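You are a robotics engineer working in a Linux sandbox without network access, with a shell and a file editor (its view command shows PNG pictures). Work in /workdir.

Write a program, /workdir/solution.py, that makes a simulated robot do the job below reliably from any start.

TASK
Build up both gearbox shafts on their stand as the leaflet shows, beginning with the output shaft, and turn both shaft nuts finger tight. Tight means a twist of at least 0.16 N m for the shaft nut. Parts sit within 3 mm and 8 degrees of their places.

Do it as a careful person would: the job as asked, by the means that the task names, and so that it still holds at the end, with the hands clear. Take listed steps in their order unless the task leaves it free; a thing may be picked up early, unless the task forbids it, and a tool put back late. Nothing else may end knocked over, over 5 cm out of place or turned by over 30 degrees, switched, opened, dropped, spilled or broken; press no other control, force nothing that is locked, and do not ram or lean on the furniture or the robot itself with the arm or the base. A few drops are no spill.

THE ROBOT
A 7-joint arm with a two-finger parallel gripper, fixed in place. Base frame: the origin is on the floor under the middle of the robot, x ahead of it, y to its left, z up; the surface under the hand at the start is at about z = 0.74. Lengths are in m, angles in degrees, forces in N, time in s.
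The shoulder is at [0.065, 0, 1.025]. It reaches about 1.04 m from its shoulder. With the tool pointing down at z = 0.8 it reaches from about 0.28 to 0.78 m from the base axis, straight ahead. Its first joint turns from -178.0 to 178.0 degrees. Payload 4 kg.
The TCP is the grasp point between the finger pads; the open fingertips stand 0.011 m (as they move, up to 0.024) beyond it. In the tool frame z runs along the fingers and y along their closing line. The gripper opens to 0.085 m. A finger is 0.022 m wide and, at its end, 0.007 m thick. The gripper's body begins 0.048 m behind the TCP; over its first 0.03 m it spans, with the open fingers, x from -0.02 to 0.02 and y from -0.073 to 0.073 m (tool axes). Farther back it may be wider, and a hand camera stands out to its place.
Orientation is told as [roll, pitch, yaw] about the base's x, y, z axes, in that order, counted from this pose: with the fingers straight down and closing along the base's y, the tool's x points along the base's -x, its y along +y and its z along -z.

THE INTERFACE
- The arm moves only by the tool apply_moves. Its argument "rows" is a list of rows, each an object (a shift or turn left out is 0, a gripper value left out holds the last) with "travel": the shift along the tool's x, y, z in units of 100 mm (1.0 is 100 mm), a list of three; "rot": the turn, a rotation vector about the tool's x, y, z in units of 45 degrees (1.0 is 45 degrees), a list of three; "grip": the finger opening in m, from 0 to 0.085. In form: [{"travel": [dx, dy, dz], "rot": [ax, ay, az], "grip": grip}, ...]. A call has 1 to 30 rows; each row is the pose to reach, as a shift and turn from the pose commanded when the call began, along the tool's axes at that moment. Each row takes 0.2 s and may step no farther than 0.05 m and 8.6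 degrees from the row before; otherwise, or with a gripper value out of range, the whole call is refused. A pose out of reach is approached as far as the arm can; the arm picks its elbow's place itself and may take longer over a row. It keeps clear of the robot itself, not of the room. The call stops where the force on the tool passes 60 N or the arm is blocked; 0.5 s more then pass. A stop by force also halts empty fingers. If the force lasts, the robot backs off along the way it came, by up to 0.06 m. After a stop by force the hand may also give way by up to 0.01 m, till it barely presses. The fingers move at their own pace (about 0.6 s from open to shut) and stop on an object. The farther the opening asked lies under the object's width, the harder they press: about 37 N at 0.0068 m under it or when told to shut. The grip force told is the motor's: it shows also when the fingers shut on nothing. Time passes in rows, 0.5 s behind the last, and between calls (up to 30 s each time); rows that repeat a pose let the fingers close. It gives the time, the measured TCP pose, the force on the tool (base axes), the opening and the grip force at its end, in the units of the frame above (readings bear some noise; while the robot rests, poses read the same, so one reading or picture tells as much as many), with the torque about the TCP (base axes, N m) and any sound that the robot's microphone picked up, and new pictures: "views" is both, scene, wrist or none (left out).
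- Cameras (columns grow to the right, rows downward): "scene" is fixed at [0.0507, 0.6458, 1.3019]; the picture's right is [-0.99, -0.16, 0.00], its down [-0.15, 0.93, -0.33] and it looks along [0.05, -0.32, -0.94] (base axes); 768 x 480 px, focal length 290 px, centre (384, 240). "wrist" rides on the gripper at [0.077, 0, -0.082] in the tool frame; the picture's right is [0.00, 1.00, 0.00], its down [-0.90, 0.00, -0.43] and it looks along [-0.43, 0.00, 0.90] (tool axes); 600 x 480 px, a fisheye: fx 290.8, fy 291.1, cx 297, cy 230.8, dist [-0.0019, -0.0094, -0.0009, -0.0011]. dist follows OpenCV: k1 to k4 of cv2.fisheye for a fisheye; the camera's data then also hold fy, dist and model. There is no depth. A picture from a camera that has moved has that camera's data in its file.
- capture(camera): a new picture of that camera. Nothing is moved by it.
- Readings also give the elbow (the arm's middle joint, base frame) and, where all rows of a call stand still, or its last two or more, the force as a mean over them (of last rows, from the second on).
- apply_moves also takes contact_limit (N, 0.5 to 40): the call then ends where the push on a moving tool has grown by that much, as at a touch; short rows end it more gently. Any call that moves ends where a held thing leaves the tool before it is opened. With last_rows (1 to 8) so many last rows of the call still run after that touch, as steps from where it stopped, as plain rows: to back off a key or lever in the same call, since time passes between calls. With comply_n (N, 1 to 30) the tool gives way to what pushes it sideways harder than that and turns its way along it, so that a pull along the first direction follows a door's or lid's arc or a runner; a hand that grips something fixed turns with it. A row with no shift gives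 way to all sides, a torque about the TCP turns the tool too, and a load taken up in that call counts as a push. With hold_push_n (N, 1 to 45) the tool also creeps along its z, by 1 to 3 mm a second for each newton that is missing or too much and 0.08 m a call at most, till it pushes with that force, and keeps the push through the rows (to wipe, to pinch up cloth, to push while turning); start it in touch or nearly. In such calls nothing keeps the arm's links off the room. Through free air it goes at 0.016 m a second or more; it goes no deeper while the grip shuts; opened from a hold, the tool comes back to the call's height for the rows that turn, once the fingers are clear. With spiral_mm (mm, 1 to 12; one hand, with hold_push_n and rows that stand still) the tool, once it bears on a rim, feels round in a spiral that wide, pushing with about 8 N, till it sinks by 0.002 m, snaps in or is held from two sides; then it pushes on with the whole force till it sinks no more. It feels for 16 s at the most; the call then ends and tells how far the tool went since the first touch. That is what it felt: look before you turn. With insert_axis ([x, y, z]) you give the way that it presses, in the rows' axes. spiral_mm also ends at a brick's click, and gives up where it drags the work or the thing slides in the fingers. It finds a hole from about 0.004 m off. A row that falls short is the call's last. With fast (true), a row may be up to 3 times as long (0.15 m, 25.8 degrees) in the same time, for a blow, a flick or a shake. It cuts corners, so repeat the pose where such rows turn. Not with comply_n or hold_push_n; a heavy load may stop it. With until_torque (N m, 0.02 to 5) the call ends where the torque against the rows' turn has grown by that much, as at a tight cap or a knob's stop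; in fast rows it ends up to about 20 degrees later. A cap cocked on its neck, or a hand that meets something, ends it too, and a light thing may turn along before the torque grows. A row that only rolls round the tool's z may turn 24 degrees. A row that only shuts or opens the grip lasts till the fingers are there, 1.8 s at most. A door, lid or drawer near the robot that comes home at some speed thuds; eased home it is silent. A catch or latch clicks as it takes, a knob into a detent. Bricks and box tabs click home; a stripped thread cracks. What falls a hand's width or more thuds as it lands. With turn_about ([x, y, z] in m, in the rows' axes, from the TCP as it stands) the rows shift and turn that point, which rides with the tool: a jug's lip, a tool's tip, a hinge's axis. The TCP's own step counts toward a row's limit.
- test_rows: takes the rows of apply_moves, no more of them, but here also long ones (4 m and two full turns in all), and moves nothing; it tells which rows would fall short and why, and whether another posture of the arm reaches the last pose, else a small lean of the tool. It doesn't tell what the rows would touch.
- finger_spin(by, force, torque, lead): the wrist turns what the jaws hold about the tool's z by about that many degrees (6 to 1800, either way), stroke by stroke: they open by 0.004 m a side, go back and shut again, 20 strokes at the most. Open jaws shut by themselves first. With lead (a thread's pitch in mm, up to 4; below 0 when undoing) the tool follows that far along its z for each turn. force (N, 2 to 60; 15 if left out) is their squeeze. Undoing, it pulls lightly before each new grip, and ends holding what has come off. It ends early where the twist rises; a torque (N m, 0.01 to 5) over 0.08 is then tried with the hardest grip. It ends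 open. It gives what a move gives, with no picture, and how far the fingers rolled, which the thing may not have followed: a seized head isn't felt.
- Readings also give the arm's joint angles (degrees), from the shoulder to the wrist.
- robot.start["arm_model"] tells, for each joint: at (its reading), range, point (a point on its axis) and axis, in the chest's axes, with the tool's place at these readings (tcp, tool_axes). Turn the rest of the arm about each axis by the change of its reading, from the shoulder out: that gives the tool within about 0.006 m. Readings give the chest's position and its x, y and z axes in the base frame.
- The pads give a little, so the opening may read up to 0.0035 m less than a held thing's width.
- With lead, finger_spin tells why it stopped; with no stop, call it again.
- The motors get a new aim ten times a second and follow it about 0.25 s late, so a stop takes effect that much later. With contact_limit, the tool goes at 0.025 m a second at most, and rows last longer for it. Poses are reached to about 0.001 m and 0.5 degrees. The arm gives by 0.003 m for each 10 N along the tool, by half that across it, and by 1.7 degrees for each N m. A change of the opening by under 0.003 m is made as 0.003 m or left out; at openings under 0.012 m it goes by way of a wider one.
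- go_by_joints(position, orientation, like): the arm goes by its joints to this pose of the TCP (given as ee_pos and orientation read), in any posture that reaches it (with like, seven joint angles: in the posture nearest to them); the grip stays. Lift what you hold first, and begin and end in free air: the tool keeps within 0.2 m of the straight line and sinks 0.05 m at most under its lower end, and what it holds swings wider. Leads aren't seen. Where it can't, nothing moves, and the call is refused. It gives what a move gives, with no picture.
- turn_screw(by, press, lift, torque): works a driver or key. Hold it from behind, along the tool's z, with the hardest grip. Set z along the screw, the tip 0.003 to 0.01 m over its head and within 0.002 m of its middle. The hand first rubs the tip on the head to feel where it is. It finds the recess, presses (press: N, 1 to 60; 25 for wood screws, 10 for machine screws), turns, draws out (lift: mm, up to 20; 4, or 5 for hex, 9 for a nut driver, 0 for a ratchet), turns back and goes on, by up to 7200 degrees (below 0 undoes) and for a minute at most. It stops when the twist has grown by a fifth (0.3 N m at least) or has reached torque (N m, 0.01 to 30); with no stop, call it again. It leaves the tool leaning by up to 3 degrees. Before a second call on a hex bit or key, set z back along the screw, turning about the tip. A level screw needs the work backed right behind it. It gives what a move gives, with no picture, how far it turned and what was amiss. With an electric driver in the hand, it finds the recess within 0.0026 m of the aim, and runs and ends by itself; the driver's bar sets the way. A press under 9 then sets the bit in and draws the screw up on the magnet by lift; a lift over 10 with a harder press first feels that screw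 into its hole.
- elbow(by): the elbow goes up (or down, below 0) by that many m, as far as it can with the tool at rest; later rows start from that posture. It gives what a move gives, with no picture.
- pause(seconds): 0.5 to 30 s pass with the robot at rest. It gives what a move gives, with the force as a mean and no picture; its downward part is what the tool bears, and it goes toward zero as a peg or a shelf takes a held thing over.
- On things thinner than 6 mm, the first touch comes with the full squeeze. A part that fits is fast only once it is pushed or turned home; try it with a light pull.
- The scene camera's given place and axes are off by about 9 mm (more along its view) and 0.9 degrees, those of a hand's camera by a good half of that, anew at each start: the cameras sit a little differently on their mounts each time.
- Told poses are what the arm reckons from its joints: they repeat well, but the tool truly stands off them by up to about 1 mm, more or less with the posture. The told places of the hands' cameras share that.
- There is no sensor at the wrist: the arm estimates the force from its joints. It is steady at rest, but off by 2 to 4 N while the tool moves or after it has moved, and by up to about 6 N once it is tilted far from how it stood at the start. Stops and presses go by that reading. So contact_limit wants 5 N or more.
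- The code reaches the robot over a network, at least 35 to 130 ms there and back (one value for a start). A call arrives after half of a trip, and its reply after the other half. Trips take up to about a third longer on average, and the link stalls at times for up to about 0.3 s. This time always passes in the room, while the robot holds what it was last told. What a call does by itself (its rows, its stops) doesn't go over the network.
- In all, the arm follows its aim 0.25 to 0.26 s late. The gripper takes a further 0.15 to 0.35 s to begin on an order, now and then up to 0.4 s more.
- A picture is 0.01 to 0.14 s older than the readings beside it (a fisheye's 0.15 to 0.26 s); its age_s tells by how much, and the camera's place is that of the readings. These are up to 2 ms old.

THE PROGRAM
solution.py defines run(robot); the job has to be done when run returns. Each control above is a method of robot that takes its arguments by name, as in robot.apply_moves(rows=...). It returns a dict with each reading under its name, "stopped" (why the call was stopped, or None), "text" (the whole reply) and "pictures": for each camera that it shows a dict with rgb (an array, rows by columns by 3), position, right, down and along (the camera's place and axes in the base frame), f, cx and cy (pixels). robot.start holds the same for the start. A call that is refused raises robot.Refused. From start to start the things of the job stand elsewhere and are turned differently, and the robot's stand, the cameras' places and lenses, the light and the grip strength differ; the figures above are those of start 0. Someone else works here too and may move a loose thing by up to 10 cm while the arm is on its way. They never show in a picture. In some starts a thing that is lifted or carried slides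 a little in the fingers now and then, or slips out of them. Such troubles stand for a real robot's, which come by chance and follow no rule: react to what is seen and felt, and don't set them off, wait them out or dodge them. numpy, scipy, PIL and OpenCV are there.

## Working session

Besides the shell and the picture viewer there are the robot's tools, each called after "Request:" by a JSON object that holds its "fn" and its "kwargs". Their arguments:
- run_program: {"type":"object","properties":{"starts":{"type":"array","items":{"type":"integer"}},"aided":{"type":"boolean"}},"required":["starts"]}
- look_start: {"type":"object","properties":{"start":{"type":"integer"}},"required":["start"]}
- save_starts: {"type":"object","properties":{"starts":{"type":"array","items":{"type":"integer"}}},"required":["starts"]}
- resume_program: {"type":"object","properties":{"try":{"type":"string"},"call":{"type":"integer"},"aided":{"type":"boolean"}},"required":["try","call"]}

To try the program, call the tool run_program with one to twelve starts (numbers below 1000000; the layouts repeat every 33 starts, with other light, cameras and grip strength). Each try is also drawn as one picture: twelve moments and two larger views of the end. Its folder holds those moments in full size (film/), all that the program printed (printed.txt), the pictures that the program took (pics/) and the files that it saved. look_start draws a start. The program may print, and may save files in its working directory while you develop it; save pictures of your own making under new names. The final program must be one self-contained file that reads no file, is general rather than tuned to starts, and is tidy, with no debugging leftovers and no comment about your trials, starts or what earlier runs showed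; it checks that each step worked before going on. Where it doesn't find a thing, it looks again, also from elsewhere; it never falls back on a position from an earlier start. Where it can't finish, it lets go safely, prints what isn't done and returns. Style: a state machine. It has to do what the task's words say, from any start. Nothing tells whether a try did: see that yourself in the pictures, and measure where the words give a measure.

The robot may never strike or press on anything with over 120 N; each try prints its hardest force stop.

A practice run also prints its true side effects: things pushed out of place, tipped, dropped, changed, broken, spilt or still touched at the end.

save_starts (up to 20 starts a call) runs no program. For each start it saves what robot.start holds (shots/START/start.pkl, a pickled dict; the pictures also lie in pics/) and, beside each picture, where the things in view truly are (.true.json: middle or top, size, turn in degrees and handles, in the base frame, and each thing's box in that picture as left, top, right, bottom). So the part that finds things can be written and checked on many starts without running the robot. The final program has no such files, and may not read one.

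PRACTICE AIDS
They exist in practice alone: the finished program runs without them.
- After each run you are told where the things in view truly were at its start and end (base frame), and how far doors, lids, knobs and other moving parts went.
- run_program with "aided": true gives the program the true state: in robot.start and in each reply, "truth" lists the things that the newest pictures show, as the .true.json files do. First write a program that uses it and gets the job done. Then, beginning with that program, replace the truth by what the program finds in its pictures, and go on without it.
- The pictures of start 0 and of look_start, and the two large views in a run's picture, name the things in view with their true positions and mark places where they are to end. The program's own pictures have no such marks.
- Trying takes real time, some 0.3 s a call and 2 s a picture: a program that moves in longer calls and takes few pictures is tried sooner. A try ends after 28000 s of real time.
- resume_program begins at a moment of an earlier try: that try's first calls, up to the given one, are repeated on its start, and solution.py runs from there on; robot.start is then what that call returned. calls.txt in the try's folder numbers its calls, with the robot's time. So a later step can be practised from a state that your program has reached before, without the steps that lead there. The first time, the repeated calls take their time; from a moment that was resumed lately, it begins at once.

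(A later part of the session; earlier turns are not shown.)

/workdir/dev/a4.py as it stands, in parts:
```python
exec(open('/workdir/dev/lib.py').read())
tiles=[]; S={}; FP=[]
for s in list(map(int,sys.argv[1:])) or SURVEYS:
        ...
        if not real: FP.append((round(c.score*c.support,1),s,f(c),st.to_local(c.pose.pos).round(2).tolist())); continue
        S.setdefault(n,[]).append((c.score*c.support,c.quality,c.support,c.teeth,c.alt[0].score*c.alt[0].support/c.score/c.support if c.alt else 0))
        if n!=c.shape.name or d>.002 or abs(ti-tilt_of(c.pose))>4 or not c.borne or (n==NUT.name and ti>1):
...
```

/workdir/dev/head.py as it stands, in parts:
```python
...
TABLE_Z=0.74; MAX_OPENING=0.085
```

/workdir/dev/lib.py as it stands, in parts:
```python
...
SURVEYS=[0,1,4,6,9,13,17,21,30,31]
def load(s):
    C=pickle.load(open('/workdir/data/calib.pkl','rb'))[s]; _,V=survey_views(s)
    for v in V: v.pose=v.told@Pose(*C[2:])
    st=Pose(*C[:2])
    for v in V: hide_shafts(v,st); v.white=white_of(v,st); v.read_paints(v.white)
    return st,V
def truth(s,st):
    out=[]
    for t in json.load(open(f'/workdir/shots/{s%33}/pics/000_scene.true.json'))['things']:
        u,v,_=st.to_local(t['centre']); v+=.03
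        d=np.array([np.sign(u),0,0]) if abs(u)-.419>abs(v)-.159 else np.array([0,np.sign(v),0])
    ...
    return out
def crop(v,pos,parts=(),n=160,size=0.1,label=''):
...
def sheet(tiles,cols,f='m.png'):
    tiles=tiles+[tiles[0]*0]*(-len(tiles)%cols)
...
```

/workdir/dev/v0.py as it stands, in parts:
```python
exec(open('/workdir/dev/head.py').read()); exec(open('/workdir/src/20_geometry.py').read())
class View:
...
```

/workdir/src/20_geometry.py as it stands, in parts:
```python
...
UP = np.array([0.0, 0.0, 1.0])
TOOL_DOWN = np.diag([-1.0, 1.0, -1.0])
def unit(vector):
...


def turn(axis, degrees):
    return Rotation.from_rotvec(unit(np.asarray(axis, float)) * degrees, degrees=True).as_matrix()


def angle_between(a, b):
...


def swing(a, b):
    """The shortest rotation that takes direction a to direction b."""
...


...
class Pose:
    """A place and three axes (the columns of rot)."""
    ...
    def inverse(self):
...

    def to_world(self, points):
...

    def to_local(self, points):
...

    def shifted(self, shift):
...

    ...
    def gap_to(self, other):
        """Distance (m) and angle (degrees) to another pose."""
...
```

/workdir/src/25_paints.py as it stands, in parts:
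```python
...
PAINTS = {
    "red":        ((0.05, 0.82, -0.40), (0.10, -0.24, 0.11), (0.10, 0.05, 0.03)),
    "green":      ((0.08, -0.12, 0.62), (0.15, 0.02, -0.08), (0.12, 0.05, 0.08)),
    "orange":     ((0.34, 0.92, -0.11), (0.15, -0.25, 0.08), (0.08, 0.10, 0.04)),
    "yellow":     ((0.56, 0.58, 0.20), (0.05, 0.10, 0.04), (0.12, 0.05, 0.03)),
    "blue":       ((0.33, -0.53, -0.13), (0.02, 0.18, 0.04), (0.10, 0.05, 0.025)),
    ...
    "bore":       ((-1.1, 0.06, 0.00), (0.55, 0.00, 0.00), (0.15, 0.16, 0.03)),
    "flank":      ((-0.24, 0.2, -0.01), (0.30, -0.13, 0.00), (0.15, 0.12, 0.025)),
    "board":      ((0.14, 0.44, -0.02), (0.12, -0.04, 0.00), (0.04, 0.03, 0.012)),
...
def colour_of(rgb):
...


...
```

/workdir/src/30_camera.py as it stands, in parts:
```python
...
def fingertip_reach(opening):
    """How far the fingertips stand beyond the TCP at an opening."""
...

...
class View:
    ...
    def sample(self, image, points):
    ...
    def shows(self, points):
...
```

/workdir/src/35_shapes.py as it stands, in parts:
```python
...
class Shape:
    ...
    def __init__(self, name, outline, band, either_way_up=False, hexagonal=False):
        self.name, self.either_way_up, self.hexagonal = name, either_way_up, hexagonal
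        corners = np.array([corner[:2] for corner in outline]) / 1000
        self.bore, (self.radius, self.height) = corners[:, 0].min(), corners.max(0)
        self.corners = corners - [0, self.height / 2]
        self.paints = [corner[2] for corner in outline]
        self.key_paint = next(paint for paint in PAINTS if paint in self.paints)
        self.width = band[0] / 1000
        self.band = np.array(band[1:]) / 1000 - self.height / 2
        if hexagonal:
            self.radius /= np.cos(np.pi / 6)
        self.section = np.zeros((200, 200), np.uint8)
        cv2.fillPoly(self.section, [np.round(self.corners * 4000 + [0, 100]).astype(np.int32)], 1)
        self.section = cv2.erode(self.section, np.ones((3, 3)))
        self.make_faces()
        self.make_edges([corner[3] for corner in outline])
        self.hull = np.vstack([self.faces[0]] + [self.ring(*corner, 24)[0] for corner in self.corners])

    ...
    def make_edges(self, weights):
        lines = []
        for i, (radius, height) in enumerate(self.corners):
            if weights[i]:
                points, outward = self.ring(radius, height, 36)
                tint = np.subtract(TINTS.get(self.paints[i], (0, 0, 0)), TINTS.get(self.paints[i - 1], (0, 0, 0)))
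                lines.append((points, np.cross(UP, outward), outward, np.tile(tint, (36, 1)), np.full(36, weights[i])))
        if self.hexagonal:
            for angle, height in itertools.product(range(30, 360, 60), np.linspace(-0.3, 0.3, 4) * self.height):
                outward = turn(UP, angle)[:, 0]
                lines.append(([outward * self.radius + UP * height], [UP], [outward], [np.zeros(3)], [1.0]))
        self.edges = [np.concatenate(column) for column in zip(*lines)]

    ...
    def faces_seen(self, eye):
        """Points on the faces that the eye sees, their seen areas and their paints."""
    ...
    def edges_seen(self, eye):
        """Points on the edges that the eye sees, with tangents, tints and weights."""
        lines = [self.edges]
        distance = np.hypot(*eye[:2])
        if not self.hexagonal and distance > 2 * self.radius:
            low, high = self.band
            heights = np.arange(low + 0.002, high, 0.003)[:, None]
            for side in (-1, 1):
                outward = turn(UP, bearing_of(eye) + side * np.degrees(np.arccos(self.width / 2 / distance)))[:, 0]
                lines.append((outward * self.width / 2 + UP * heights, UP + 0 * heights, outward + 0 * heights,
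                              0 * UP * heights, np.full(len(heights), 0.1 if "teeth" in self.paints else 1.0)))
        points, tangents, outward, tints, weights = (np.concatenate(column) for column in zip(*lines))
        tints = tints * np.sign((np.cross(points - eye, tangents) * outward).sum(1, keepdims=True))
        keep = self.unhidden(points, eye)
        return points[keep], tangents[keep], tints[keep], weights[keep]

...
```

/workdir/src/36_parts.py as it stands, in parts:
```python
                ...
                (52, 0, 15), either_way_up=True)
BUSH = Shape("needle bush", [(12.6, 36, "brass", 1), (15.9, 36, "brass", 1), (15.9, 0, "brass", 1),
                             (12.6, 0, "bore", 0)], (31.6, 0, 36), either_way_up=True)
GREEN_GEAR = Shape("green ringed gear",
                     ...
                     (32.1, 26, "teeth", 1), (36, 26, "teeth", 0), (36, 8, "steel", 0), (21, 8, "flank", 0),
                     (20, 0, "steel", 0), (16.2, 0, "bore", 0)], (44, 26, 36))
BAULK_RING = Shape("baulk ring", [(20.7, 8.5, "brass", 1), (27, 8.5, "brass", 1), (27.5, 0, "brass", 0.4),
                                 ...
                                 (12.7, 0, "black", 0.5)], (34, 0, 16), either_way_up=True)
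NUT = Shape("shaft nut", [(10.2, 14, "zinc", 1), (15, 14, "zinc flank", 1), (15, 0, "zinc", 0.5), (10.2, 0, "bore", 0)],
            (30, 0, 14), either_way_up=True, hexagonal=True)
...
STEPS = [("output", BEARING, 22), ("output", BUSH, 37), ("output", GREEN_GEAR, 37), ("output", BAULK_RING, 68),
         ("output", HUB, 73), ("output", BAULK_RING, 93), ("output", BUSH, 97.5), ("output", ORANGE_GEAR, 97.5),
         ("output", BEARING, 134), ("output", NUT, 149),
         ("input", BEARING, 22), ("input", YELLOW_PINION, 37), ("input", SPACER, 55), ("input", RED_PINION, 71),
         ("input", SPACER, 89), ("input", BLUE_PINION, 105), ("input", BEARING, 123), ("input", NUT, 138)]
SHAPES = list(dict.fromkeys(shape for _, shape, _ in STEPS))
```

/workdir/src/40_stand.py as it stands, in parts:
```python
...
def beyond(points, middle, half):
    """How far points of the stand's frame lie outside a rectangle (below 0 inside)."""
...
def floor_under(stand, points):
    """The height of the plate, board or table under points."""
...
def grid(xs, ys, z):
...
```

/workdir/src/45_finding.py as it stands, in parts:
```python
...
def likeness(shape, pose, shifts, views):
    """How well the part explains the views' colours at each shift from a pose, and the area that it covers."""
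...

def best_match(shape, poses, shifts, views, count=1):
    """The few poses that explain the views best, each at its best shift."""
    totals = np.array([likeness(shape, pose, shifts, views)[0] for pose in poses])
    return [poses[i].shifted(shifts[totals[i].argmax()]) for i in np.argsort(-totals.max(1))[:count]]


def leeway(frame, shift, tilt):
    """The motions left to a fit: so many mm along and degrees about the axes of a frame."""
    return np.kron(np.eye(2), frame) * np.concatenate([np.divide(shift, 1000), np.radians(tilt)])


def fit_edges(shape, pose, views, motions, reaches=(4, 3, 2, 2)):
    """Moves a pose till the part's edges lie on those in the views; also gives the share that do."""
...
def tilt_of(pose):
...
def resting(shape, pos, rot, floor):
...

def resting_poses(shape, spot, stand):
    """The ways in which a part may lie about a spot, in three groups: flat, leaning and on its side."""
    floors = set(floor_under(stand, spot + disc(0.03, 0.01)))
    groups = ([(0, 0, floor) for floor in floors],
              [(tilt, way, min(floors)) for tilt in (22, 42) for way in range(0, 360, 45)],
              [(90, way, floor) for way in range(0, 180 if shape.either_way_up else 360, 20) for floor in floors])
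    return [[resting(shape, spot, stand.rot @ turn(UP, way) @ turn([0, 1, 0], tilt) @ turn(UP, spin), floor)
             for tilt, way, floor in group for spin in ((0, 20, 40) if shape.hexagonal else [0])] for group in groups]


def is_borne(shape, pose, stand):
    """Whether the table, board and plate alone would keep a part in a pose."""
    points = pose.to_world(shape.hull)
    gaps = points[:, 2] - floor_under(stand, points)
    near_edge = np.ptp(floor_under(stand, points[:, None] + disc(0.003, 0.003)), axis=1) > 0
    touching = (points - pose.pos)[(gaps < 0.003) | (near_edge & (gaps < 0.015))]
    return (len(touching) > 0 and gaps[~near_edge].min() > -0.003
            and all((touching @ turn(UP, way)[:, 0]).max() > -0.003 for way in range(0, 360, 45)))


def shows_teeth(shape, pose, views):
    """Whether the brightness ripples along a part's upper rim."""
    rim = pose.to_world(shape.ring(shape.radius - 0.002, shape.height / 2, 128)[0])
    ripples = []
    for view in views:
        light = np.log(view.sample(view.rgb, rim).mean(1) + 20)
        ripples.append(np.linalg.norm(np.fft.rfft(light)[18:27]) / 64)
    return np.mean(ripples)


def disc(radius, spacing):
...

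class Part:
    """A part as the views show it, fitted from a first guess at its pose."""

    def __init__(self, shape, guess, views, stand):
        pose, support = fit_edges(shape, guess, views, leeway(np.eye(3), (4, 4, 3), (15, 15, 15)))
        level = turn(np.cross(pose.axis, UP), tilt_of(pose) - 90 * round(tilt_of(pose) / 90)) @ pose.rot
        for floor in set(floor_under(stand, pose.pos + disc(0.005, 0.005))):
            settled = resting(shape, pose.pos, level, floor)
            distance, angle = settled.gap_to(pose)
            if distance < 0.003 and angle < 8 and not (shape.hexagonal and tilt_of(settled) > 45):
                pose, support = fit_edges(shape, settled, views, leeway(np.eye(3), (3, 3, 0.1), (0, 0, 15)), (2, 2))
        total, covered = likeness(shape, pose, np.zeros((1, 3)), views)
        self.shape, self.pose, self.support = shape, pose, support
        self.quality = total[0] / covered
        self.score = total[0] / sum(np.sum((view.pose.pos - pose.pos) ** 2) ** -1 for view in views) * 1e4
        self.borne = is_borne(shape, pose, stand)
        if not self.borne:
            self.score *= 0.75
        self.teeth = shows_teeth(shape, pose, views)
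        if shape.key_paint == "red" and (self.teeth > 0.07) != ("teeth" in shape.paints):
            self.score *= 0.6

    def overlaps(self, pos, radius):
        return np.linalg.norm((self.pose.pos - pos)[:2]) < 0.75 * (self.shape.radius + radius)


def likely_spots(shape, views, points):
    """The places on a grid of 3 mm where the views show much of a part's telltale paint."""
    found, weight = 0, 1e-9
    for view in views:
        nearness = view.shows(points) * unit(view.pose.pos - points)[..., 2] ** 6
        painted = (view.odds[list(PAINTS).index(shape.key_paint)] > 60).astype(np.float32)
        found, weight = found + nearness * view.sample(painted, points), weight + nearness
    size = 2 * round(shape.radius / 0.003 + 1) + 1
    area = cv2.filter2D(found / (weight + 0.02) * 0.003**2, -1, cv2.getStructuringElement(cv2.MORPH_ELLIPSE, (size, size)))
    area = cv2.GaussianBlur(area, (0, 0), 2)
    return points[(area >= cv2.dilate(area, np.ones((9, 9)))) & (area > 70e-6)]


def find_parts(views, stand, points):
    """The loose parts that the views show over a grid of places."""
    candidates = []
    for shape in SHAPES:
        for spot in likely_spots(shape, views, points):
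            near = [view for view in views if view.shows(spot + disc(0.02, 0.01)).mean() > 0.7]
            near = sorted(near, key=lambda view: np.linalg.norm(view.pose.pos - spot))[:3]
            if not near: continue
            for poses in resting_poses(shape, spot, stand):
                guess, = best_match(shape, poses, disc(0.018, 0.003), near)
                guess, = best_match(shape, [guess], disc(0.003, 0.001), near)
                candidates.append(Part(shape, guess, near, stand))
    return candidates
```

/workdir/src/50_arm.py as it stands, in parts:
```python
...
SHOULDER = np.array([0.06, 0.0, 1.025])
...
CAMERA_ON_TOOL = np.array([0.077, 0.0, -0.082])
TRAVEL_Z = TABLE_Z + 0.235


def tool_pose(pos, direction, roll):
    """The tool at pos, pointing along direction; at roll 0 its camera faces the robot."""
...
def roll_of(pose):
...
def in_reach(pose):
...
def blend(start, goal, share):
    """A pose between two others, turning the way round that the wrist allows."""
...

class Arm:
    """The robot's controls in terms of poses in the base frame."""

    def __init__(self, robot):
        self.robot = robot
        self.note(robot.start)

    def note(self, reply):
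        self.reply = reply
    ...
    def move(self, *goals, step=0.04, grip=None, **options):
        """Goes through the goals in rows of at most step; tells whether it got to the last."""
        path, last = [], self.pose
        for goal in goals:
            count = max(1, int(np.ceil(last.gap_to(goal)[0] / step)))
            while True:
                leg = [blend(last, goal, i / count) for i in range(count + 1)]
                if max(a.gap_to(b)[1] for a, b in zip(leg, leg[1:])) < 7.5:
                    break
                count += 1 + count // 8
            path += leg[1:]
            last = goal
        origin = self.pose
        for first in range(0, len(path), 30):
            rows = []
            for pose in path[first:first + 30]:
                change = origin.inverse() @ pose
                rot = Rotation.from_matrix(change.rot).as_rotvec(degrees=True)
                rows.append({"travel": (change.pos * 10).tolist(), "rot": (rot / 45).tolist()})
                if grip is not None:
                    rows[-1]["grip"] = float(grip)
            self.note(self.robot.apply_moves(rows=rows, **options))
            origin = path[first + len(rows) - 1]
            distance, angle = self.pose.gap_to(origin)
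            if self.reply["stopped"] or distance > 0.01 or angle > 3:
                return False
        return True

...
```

View /workdir/pics/m.png

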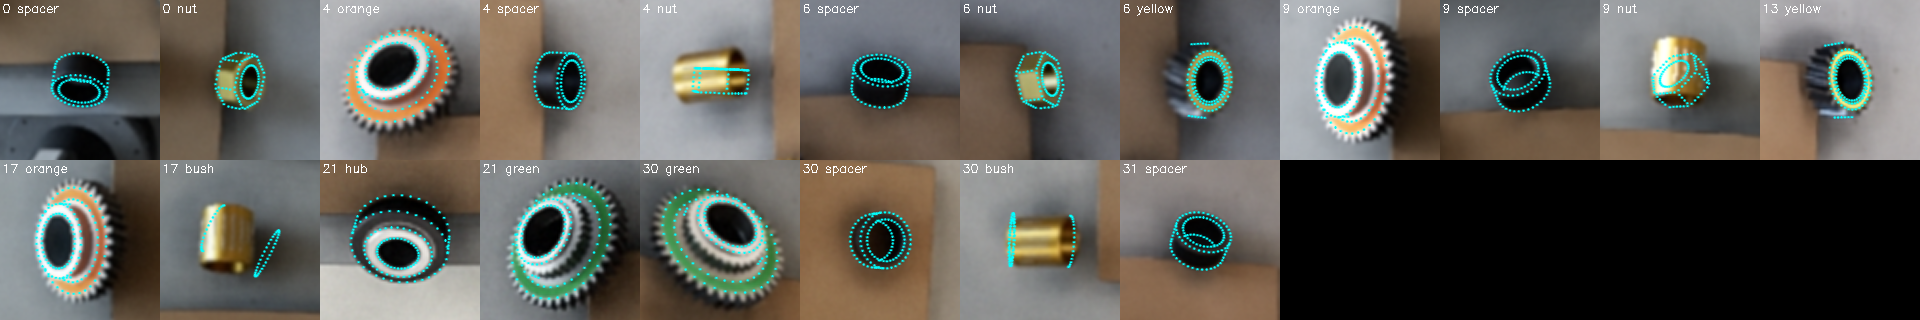

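```bash
cd /workdir; python - <<'EOF'
p='/workdir/src/35_shapes.py'; s=open(p).read()
a=s.index('        if not self.hexagonal and distance > 2'); b=s.index('        points, tangents, outward, tints, weights = (np')
s=s[:a]+'''        if not self.hexagonal and distance > 1.5 * self.radius:
            radii, heights, weights = self.flanks.T
            for side in (-1, 1):
                angles = np.arctan2(eye[1], eye[0]) + side * np.arccos(radii / distance)
                outward = np.stack([np.cos(angles), np.sin(angles), 0 * angles], 1)
                lines.append((outward * radii[:, None] + UP * heights[:, None], UP + 0 * outward, outward, 0 * outward, weights))
'''+s[b:]
s=s.replace('''        lines = []
        for i, (radius, height) in enumerate(self.corners):
''','''        lines, flanks = [], []
        for i, (radius, height) in enumerate(self.corners):
            above = self.corners[i - 1]
            flanks += [(max(radius, above[0]), z, 0.2 if self.paints[i - 1] == "teeth" else 1.0)
                       for z in np.arange(height + 0.002, above[1], 0.003)]
''')
s=s.replace('''        self.edges = [np.concatenate(column) for column in zip(*lines)]''','''        self.edges, self.flanks = [np.concatenate(column) for column in zip(*lines)], np.array(flanks)''')
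open(p,'w').write(s)
p='/workdir/src/25_paints.py'; s=open(p).read()
s=s.replace('''    "zinc": ''','''    "bronze":     ((0.05, 0.72, 0.08), (0.45, -0.17, 0.02), (0.15, 0.15, 0.06)),
    "zinc": ''')
s=s.replace('''    "flank": ''','''    "gilt bore":  ((-1.0, 0.40, 0.03), (0.55, 0.25, 0.04), (0.20, 0.25, 0.05)),
    "flank": ''')
open(p,'w').write(s)
p='/workdir/src/36_parts.py'; s=open(p).read()
s=s.replace('''[(12.6, 36, "brass", 1), (15.9, 36, "brass", 1), (15.9, 0, "brass", 1),
                             (12.6, 0, "bore", 0)]''','''[(12.6, 36, "brass", 1), (15.9, 36, "bronze", 1), (15.9, 0, "brass", 1),
                             (12.6, 0, "gilt bore", 0.5)]''')
s=s.replace('(10.2, 0, "bore", 0)','(10.2, 0, "gilt bore", 0)')
open(p,'w').write(s)
p='/workdir/src/45_finding.py'; s=open(p).read()
s=s.replace("self.teeth > 0.07","self.teeth > 0.04")
open(p,'w').write(s)
p='/workdir/dev/a4.py'; s=open(p).read()
s=s.replace("tiles=[]; S={}","D={}; tiles=[]; S={}")
s=s.replace("        S.setdefault(n","""        if n==c.shape.name and d<.003:
            for v in sorted(V,key=lambda v:np.linalg.norm(v.pose.pos-c.pose.pos))[:3]:
                X,a,pa=c.shape.faces_seen(c.pose.to_local(v.pose.pos)); X=c.pose.to_world(X); ok=v.shows(X)&(np.random.rand(len(a))<a/20e-6); col=colour_of(v.sample(v.rgb,X)/v.white)
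                for k in set(pa): D.setdefault(list(PAINTS)[k],[]).append(col[ok&(pa==k)])
        S.setdefault(n""")
s+="pickle.dump(D,open('/workdir/data/paints.pkl','wb'))\n"
open(p,'w').write(s)
EOF
cat > dev/em.py <<'EOF'
import pickle,numpy as np,sys
D=pickle.load(open('/workdir/data/paints.pkl','rb'))
def fit(F):
    w=np.ones(len(F))
    for i in range(20):
        m=w@F/w.sum(); C=((F-m).T*w)@(F-m)/len(F); w=8/(5+((F-m)@np.linalg.inv(C)*(F-m)).sum(1))
    psi=np.diag(C)/2
    for i in range(300):
        e,U=np.linalg.eigh(C/np.sqrt(np.outer(psi,psi))); g=U[:,-1]*np.sqrt(max(e[-1]-1,0)*psi); psi=np.maximum(np.diag(C)-g*g,np.diag(C)*.12)
    return m,g*np.sign(g[0]),np.sqrt(psi)
for k,F in D.items():
    F=np.vstack(F); m,g,s=fit(F)
    print('    %-13s ((%.2f, %.2f, %.2f), (%.2f, %.2f, %.2f), (%.2f, %.2f, %.3f)),'%('"%s":'%k,*m,*g,*s),len(F))
EOF
python dev/a4.py | grep -v "^(np"; python dev/em.py
```

```text
start 0 333 7.3 [0.6 0.4 0. ] max 0.001
   spacer  24.4 q2.57 e0.54  tilt 38 32 0.5 True
   nut     19.0 q2.79 e0.59  tilt 33 33 0.0 True
start 1 306 6.6 [-0.1  0.8  0.1] max 0.0353
   nut     11.9 q2.39 e0.56  tilt 12 11 0.0 False
start 4 267 6.1 [ 0.5  0.5 -0.1] max 0.002
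   spacer  18.7 q2.27 e0.52  tilt 38 33 2.0 True
start 6 318 7.2 [ 0.5 -0.5  0.1] max 0.0021
   spacer  20.7 q2.36 e0.57  tilt 40 36 0.9 True
   nut     16.0 q2.49 e0.52  tilt 41 40 0.0 True
   yellow  15.7 q1.11 e0.38  tilt 20 23 2.1 True
start 9 351 8.3 [-0.1  0.1 -0. ] max 0.0022
   orange  32.1 q1.00 e0.43  tilt 24 26 2.2 True
   spacer  23.6 q2.68 e0.56  tilt 27 22 0.8 True
start 13 288 7.1 [ 0.6  1.  -0. ] max 0.0021
   yellow  24.0 q1.77 e0.39  tilt 20 22 2.1 True
start 17 345 8.0 [ 0.5 -0.  -0. ] max 0.0022
   orange  37.1 q1.31 e0.45  tilt 27 27 2.2 True
start 21 318 7.6 [0.4 0.1 0.2] max 0.0024
   green   42.9 q1.32 e0.42  tilt 18 18 2.4 False
start 30 303 7.5 [-0.6  0.2  0.1] max 0.0011
   green   52.8 q1.59 e0.50  tilt 22 21 0.9 False
   spacer  12.7 q1.65 e0.54  tilt 11  0 0.4 True
start 31 339 8.3 [-1.5 -0.2  0.1] max 0.0018
   spacer  20.6 q2.33 e0.60  tilt 32 27 1.0 True
green   10 [18.19  1.32  0.42  0.02  0.07] [42.73  1.79  0.57  0.05  0.22]
orange  10 [13.67  1.    0.43  0.01  0.05] [47.28  2.02  0.67  0.05  0.17]
brg     40 [14.95  2.11  0.39  0.    0.22] [33.15  2.84  0.67  0.02  0.36]
red     10 [18.7   2.26  0.42  0.06  0.32] [29.89  2.72  0.62  0.3   0.5 ]
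blue    10 [17.78  1.66  0.38  0.08  0.06] [26.47  2.34  0.6   0.29  0.35]
hub     10 [12.92  0.98  0.59  0.01  0.08] [25.93  1.51  0.74  0.02  0.28]
baulk   20 [16.41  2.16  0.55  0.01  0.03] [25.    2.95  0.72  0.05  0.21]
bush    19 [9.63 1.43 0.48 0.   0.12] [18.4   2.78  0.66  0.02  0.42]
spacer  20 [ 5.14  1.35  0.48  0.01 -0.5 ] [13.32  2.68  0.69  0.02  0.35]
nut     20 [6.66 2.39 0.52 0.01 0.11] [13.19  2.92  0.76  0.06  0.44]
yellow  10 [5.98 1.11 0.36 0.03 0.24] [14.12  2.1   0.53  0.12  0.56]
    "green":      ((0.06, -0.12, 0.64), (0.17, -0.02, -0.04), (0.06, 0.04, 0.079)), 1009
    "steel":      ((0.37, 0.07, -0.05), (0.06, -0.05, 0.03), (0.20, 0.07, 0.015)), 6723
    "teeth":      ((-0.27, 0.10, -0.03), (0.23, -0.14, 0.01), (0.41, 0.09, 0.060)), 4818
    "bore":       ((-0.84, 0.02, -0.02), (0.09, -0.08, 0.00), (0.61, 0.07, 0.025)), 2615
    "flank":      ((-0.14, 0.19, -0.03), (0.27, -0.15, 0.01), (0.18, 0.05, 0.018)), 1473
    "orange":     ((0.40, 0.95, -0.13), (0.15, -0.21, 0.07), (0.11, 0.08, 0.033)), 497
    "red":        ((0.04, 0.92, -0.46), (0.04, -0.16, 0.07), (0.09, 0.06, 0.026)), 2466
    "blue":       ((0.34, -0.60, -0.15), (0.01, -0.14, -0.04), (0.05, 0.05, 0.015)), 545
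    "black":      ((-0.77, 0.05, -0.04), (0.05, -0.11, 0.00), (0.41, 0.07, 0.020)), 2629
    "brass":      ((0.14, 0.79, 0.13), (0.26, -0.08, 0.02), (0.09, 0.12, 0.034)), 2936
    "gilt bore":  ((-0.99, 0.65, 0.05), (0.56, 0.15, 0.08), (0.21, 0.22, 0.065)), 839
    "bronze":     ((-0.08, 0.67, 0.04), (0.39, -0.18, 0.04), (0.14, 0.16, 0.047)), 975
    "zinc flank": ((-0.19, 0.66, 0.11), (0.31, -0.11, 0.02), (0.11, 0.11, 0.045)), 289
    "zinc":       ((0.41, 0.53, 0.16), (0.12, -0.05, -0.01), (0.06, 0.06, 0.019)), 646
    "yellow":     ((0.60, 0.55, 0.20), (0.09, 0.09, 0.03), (0.09, 0.07, 0.014)), 273
```

```bash
cd /workdir; python - <<'EOF'
p='/workdir/src/35_shapes.py'; s=open(p).read()
s=s.replace('''        self.hull = np.vstack(''','''        self.drums = [(max(a[0], b[0]), b[1], a[1]) for a, b in zip(self.corners, self.corners[1:]) if a[1] - b[1] > 0.002]
        self.hull = np.vstack(''')
s+='''
    def room_from(self, points):
        """How far points of its own frame are from the part, with the bore taken as filled."""
        x, y, z = np.moveaxis(points, -1, 0)
        return np.min([np.max([np.hypot(x, y) - radius, low - z, z - high], 0) for radius, low, high in self.drums], 0)
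'''
open(p,'w').write(s)
p='/workdir/src/36_parts.py'; s=open(p).read()
s=s.replace("(44, 26, 36))","(73.5, 8, 26))")
open(p,'w').write(s)
p='/workdir/src/45_finding.py'; s=open(p).read()
a=s.index('def resting_poses'); b=s.index('def is_borne')
s=s[:a]+'''def ways_to_lie(shape, spot, stand):
    """Poses in which a part may lie about a spot (flat, on its side, leaning), each set with its motions."""
    floors = set(floor_under(stand, spot + disc(0.03, 0.01)))
    flat = [(0, 0, floor) for floor in floors]
    on_side = [(90, way, floor) for way in range(0, 180 if shape.either_way_up else 360, 20) for floor in floors]
    leaning = [(tilt, way, min(floors)) for tilt in (22, 42) for way in range(0, 360, 45)]
    sliding, free = leeway(np.eye(3), (4, 4, 0.1), (0, 0, 15)), leeway(np.eye(3), (4, 4, 3), (15, 15, 15))
    for leans, motions in ((flat, sliding), (on_side, free if shape.hexagonal else sliding), (leaning, free)):
        yield [resting(shape, spot, stand.rot @ turn(UP, way) @ turn([0, 1, 0], tilt) @ turn(UP, spin), floor)
               for tilt, way, floor in leans for spin in ((0, 20, 40) if shape.hexagonal else [0])], motions


'''+s[b:]
s=s.replace("    return np.mean(ripples)\n","    return np.mean(ripples) > 0.04\n")
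a=s.index('class Part:'); b=s.index('def likely_spots')
s=s[:a]+'''class Part:
    """A part at a pose; the score tells how plainly the views showed it."""

    def __init__(self, shape, pose, score=0.0):
        self.shape, self.pose, self.score = shape, pose, score

    def overlaps(self, other):
        return np.linalg.norm((self.pose.pos - other.pose.pos)[:2]) < 0.75 * (self.shape.radius + other.shape.radius)


def fit_part(shape, poses, shifts, motions, views):
    """The part as it fits the views best, starting from any of the poses at any of the shifts."""
    pose, support = fit_edges(shape, best_match(shape, poses, shifts, views), views, motions)
    total, covered = likeness(shape, pose, np.zeros((1, 3)), views)
    nearness = sum(1 / np.sum((view.pose.pos - pose.pos) ** 2) for view in views)
    part = Part(shape, pose, support * total[0] / nearness * 1e4)
    part.support, part.quality = support, total[0] / covered
    return part


def fit_lying_part(shape, spot, views, stand):
    fits = []
    for poses, motions in ways_to_lie(shape, spot, stand):
        part = fit_part(shape, [best_match(shape, poses, disc(0.018, 0.003), views)], disc(0.003, 0.001), motions, views)
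        if not is_borne(shape, part.pose, stand) or 0.5 < min(tilt_of(part.pose), abs(tilt_of(part.pose) - 90)) < 13:
            part.score *= 0.75
        if shape.key_paint == "red" and shows_teeth(shape, part.pose, views) != ("teeth" in shape.paints):
            part.score *= 0.6
        fits.append(part)
    return max(fits, key=lambda part: part.score)


'''+s[b:]
a=s.index('def best_match'); b=s.index('def leeway')
s=s[:a]+'''def best_match(shape, poses, shifts, views):
    totals = np.array([likeness(shape, pose, shifts, views)[0] for pose in poses])
    pose, shift = np.unravel_index(totals.argmax(), totals.shape)
    return poses[pose].shifted(shifts[shift])


'''+s[b:]
a=s.index('def find_parts')
s=s[:a]+'''def find_parts(views, stand, points):
    """The loose parts that the views show over a grid of places."""
    fits, parts = [], []
    for shape in SHAPES:
        for spot in likely_spots(shape, views, points):
            near = [view for view in views if view.shows(spot + disc(0.02, 0.01)).mean() > 0.7]
            if near:
                near.sort(key=lambda view: np.linalg.norm(view.pose.pos - spot))
                fits.append(fit_lying_part(shape, spot, near[:3], stand))
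    for part in sorted(fits, key=lambda part: -part.score):
        if part.score > 3.5 and part.support > 0.28 and part.quality > 0.6 and not any(map(part.overlaps, parts)):
            parts.append(part)
    return parts
'''
open(p,'w').write(s)

p='/workdir/src/20_geometry.py'; s=open(p).read()
s=s.replace("return Rotation.from_rotvec(unit(np.asarray(axis, float)) * degrees, degrees=True).as_matrix()","return cv2.Rodrigues(unit(np.asarray(axis, float)) * np.radians(degrees))[0]")
open(p,'w').write(s)

p='/workdir/src/50_arm.py'; s=open(p).read()
s=s.replace("TRAVEL_Z = TABLE_Z + 0.235\n","")
a=s.index("        path, last = [], self.pose"); b=s.index("        origin = self.pose")
s=s[:a]+"        path = path_through([self.pose, *goals], step)\n"+s[b:]
s=s.replace('''class Arm:''','''def path_through(poses, step):
    """Poses from the first (left out) through the others, at most a step or a row's turn apart."""
    path = []
    for start, goal in zip(poses, poses[1:]):
        distance, angle = start.gap_to(goal)
        count = int(max(distance / step, angle / 7)) + 1
        while True:
            leg = [blend(start, goal, i / count) for i in range(count + 1)]
            if max(a.gap_to(b)[1] for a, b in zip(leg, leg[1:])) < 8:
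                break
            count += 1 + count // 8
        path += leg[1:]
    return path


class Arm:''')
open(p,'w').write(s)
EOF
cat > src/60_planning.py <<'EOF'


# ---------------------------------------------------------------- planning

HAND_BALLS = ([(x, y, -0.048, 0.0007) for x in (-0.02, -0.01, 0, 0.01, 0.02) for y in (0, 0.02)]
              + [(0, y, z, 0.024) for y in (0, 0.025, 0.05) for z in (-0.072, -0.09)]
              + [(0, 0, z, 0.047) for z in (-0.125, -0.16, -0.2, -0.24)] + [(0, 0, z, 0.07) for z in (-0.29, -0.34)]
              + [(0.08, 0, -0.102, 0.032), (0.05, 0, -0.115, 0.025), (-0.042, 0, -0.1, 0.033)]
              + [(0.06, y, -0.158, 0.034) for y in (0, 0.028)])
LEAST_ROOM = 0.0012
OVER_THE_PARTS = BOARD_Z + 0.045
BACK_OFF, HOVER = 0.06, 0.02


def hand_balls(opening):
    """Balls (x, y, z, radius) in the tool frame that stand for the hand."""
    pad, tip = opening / 2, fingertip_reach(opening)
    finger = [(x, pad + out, tip - back, 0) for x in (-0.011, 0, 0.011)
              for out, back in ((0.001, 0), (0.007, 0), (0.013, 0.015), (0.015, 0.03))]
    half = np.array(finger + [(x, pad + 0.018, tip - 0.056, 0.017) for x in (-0.007, 0.007)] + HAND_BALLS)
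    return np.vstack([half, half * [1, -1, 1, 1]])


def backed_off(tool, distance):
    return tool.shifted(-tool.axis * distance)


class Scene:
    """The stand, the parts on and round it, and the ways of the hand among them."""

    def __init__(self, stand):
        self.stand, self.loose, self.built = stand, [], []
        self.leaflet_foot = 0.19

    def note_loose(self, parts):
        """Keeps the plainest parts of each kind, as many as are still to be fitted."""
        self.loose = []
        for part in sorted(parts, key=lambda part: -part.score):
            known = [other.shape for other in self.loose + self.built].count(part.shape)
            if known < [shape for _, shape, _ in STEPS].count(part.shape):
                self.loose.append(part)

    def room(self, points, but=None):
        """How far points are from the table, board, stand, leaflet and parts."""
        local = self.stand.to_local(points)
        height = points[:, 2] - TABLE_Z
        rooms = [height, (self.leaflet_foot - local[:, 1]) * np.cos(np.radians(25)) + height * np.sin(np.radians(25))]
        for middle, half in ((BOARD_MIDDLE, BOARD_HALF), (PLATE_MIDDLE, PLATE_HALF)):
            rooms.append(np.maximum(beyond(local, middle, half) - 0.001, local[:, 2] - middle[2]))
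        for tip in SHAFT_TIPS.values():
            for radius, top in ((SHAFT_RADIUS, tip[2]), (COLLAR_RADIUS, COLLAR_TOP)):
                rooms.append(np.maximum(np.hypot(*(local - tip)[:, :2].T) - radius, local[:, 2] - top))
        for part in self.loose + self.built:
            if part is not but and np.linalg.norm(points - part.pose.pos, axis=1).min() < 0.12:
                rooms.append(part.shape.room_from(part.pose.to_local(points)))
        return np.min(rooms, 0)

    def hand_room(self, tools, opening, but=None):
        balls = hand_balls(opening)
        room = self.room(np.vstack([tool.to_world(balls[:, :3]) for tool in tools]), but)
        return (room.reshape(len(tools), -1) - balls[:, 3]).min()

    def home(self, roll=0.0):
        return tool_pose(SHOULDER + unit((self.stand.pos - SHOULDER) * [1, 1, 0]) * 0.45, -UP, roll)

    def route(self, start, goal, opening, load=None):
        """Poses by which the hand, with a load's points in the tool frame, gets clear from start to goal."""
        def room(tools):
            of_load = 1.0 if load is None else self.room(np.vstack([tool.to_world(load) for tool in tools])).min()
            return min(self.hand_room(tools, opening), of_load)

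        needed = min(0.015, room([start, goal]) - 0.002)
        for inward, height in itertools.product((0, 0.15, 0.35, 0.65, 1), (0.11, 0.17, 0.235, 0.3)):
            ends = [blend(end.shifted(UP * max(0, TABLE_Z + height - end.pos[2])), self.home(roll_of(end) * 0.7), inward)
                    for end in (start, goal)]
            path = path_through([start, *ends, goal], 0.02)
            if room(path) > needed and all(in_reach(tool, slack=True) for tool in path):
                return [end for end, near in zip(ends, (start, goal)) if end.gap_to(near)[0] > 0.003] + [goal]
        return None

    def vantages(self, target, sights, like, distances):
        """Tool poses, turned much like a given one, from which the camera sees the target.

        Each sight is the target's direction from the camera: (slant toward the fingers, slant sideways).
        """
        outward = unit((target - SHOULDER) * [1, 1, 0])
        options = itertools.product(distances, (0, 12, -12, 24, -24, 36), range(-180, 180, 20))
        for distance, lean, roll in sorted(options, key=lambda option: option[0] * 600 + abs(option[1]) + abs(option[2]) / 4):
            rot = tool_pose(target, unit(outward * np.tan(np.radians(lean)) - UP), roll_of(like) + roll).rot
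            tools = [Pose(target - rot @ (CAMERA_ON_TOOL + distance * unit(np.tan(np.radians([-slant, side, 45])))), rot)
                     for slant, side in sights]
            if (all(in_reach(tool) and tool.pos[2] > OVER_THE_PARTS + 0.02 for tool in tools)
                    and self.hand_room(tools, MAX_OPENING) > 0.02):
                return tools
        return []

    def grasps(self, part):
        """The ways to take a part, best first: the tool's pose, the opening to come with, the part's pose in the tool."""
        shape, options = part.shape, []
        tops = [part.pose] + [part.pose @ Pose(rot=TOOL_DOWN)] * shape.either_way_up
        for top, way, skew in itertools.product(tops, range(0, 360, 30 if shape.hexagonal else 15),
                                                (0, 8, -8, 16, -16, 25, -25, 35, -35, 45, -45, 60, -60, 75, -75, 90, -90)):
            middle = top @ Pose(UP * shape.band.mean(), turn(UP, way) @ TOOL_DOWN @ turn([0, 1, 0], skew))
            lean, on_corners = angle_between(middle.axis, -UP), shape.hexagonal and way % 60 == 0
            if lean < 56:
                cost = (abs(skew) / 30 + 0.3 * (skew != 0) + (lean / 40) ** 2 + abs(roll_of(middle)) / 400
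                        + 2 * abs(middle.rot[2, 1]) + 1.5 * on_corners)
                deepest = 0.01 if abs(skew) >= 45 else min(0.008, np.ptp(shape.band) / 2 - 0.0013)
                for spare, gap in itertools.product((0, 0.0015, 0.003, 0.005, 0.007), (0.018, 0.008)):
                    tool, width = middle, 2 * shape.radius if on_corners else shape.width
                    options.append((cost + spare * 200 + (gap < 0.01), middle, deepest - spare, width, gap, top))
        for _, middle, depth, width, gap, top in sorted(options, key=lambda option: option[0]):
            tool, opening = backed_off(middle, fingertip_reach(width) - depth), min(width + gap, MAX_OPENING)
            way_in = [backed_off(tool, distance) for distance in (0, 0.015, 0.035, BACK_OFF)]
            held = tool.inverse() @ top
            if (grip_length(shape, held) > 0.0045 and in_reach(tool) and in_reach(way_in[-1])
                    and self.hand_room(way_in, opening) > LEAST_ROOM
                    and self.hand_room([tool, tool.shifted(UP * 0.04)], width, but=part) > LEAST_ROOM):
                yield tool, opening, held

    def fitting(self, shape, held, tip, seat, like):
        """The tool's poses with the held part over a shaft's tip and as far down as the hand can bring it."""
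        upright = swing(held.axis, UP)
        tools = []
        for way in range(0, 360, 10):
            rot = turn(UP, way) @ upright
            tools.append(Pose(tip + UP * shape.height / 2 - rot @ held.pos, rot))
        depths = np.arange(tip[2] - seat, min(tip[2] - seat - 0.009, 0.02), -0.001)
        for tool in sorted(tools, key=lambda tool: abs(roll_of(tool) - roll_of(like) / 2)):
            if not all(in_reach(tool.shifted(UP * rise)) for rise in (0.06, -min(depths[0], 0.08))):
                continue
            for depth in depths:
                way = [tool.shifted(-UP * share * depth) for share in (1, 0.5, 0)]
                if self.hand_room(way, release_opening(shape)) > 0.001 and in_reach(way[0]):
                    return tool.shifted(UP * HOVER), way[0]
        return None


def release_opening(shape):
    return min(shape.width + 0.014, MAX_OPENING)


def grip_length(shape, held):
    """How long a stretch of the part's band lies between the pads."""
    x, _, z = held.to_world(np.linspace(*shape.band, 30)[:, None] * UP).T
    return np.ptp(shape.band) * np.mean((abs(x) < 0.011) & (z < fingertip_reach(shape.width)))
EOF
cat > dev/a5.py <<'EOF'
exec(open('/workdir/dev/lib.py').read())
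out={}
for s in SURVEYS:
    st,V=load(s); sc=Scene(st)
    P=find_parts(V,st,st.to_world(grid(np.arange(-.55,.55,.003),np.arange(-.26,.26,.003),.013))); sc.note_loose(P); T=truth(s,st)
    bad=[(n,ti) for n,p,ti in T if not any(c.shape.name==n and c.pose.gap_to(p)[0]<.004 and abs(tilt_of(c.pose)-ti)<7 for c in sc.loose)]
    print(s,len(P),len(sc.loose),bad)
    out[s]=(st.pos,st.rot,[(c.shape.name,c.pose.pos,c.pose.rot) for c in sc.loose])
pickle.dump(out,open('/workdir/data/found.pkl','wb'))
EOF
python dev/a5.py
```

```text
0 18 18 []
1 18 17 [('needle bush', 90)]
4 19 18 []
6 18 18 []
9 18 18 []
13 18 18 []
17 18 18 []
21 19 18 []
30 18 18 []
31 18 18 []
```

```bash
cd /workdir; cat > dev/a6.py <<'EOF'
exec(open('/workdir/dev/lib.py').read())
s=1; st,V=load(s)
P=find_parts(V,st,st.to_world(grid(np.arange(-.55,.55,.003),np.arange(-.26,.26,.003),.013)))
for c in P:
    if c.score<9 or c.shape is BUSH: print(c.shape.name,c.score,st.to_local(c.pose.pos))
tiles=[]
for n,p,t in truth(s,st):
    if n=='needle bush':
        print(st.to_local(p.pos)); tiles+=[crop(v,p.pos,size=.15) for v in V]
sheet(tiles,8)
EOF
python dev/a6.py
```

```text
needle bush 12.241444870129556 [-0.2661 -0.2225  0.0039]
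shaft nut 8.477510733335446 [ 0.3065 -0.1815  0.007 ]
shaft nut 7.6641164619851745 [0.3963 0.1011 0.007 ]
spacer sleeve 5.409591416913789 [ 0.1167 -0.1618  0.008 ]
spacer sleeve 5.115139572326645 [ 0.274  -0.1177  0.008 ]
red ringed pinion 3.529350586125613 [-0.0558  0.2433  0.013 ]
[-0.2654 -0.2223  0.003 ]
[-0.4611 -0.1713  0.003 ]
```

View /workdir/pics/m.png

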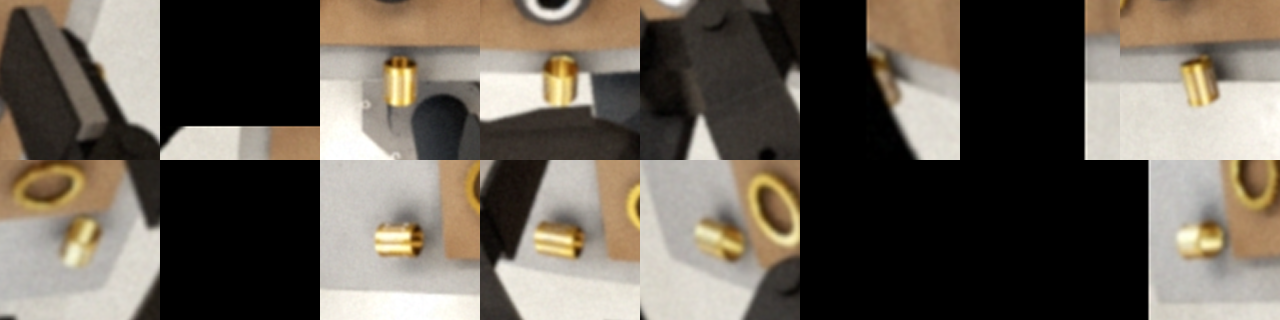

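```bash
cd /workdir; cat > dev/a6.py <<'EOF'
exec(open('/workdir/dev/lib.py').read())
s=1; st,V=load(s)
pts=st.to_world(grid(np.arange(-.55,.55,.003),np.arange(-.26,.26,.003),.013))
print(st.to_local(likely_spots(BUSH,V,pts)))
spot=st.to_world([-.465,-.2,.013]); near=[v for v in V if v.shows(spot+disc(.02,.01)).mean()>.7]; tiles=[]
for v in near:
    p=fit_lying_part(BUSH,spot,[v],st); print(V.index(v),np.linalg.norm(v.pose.pos-spot),st.to_local(p.pose.pos),p.score,p.quality,p.support); tiles.append(crop(v,spot,[(BUSH,p.pose)]))
    v.rgb=np.dstack([(v.odds[list(PAINTS).index('bronze')].astype(int)+128).astype(np.uint8)]*3); tiles.append(crop(v,spot))
sheet(tiles,8)
EOF
python dev/a6.py
```

```text
[[-0.265 -0.218  0.013]
 [ 0.305 -0.179  0.013]
 [-0.448 -0.17   0.013]
 [ 0.377 -0.17   0.013]
 [-0.367 -0.14   0.013]
 [-0.367 -0.107  0.013]
 [-0.382 -0.047  0.013]
 [-0.385 -0.014  0.013]
 [ 0.395  0.1    0.013]
 [-0.337  0.139  0.013]]
2 0.375734267101518 [-0.4647 -0.1774  0.0039] 0.4998621336964944 0.167198482526595 0.2679827614051335
7 0.5730696389732196 [-0.4538 -0.1763  0.0083] 1.0081336485060968 0.5587639787444142 0.21180662896443325
```

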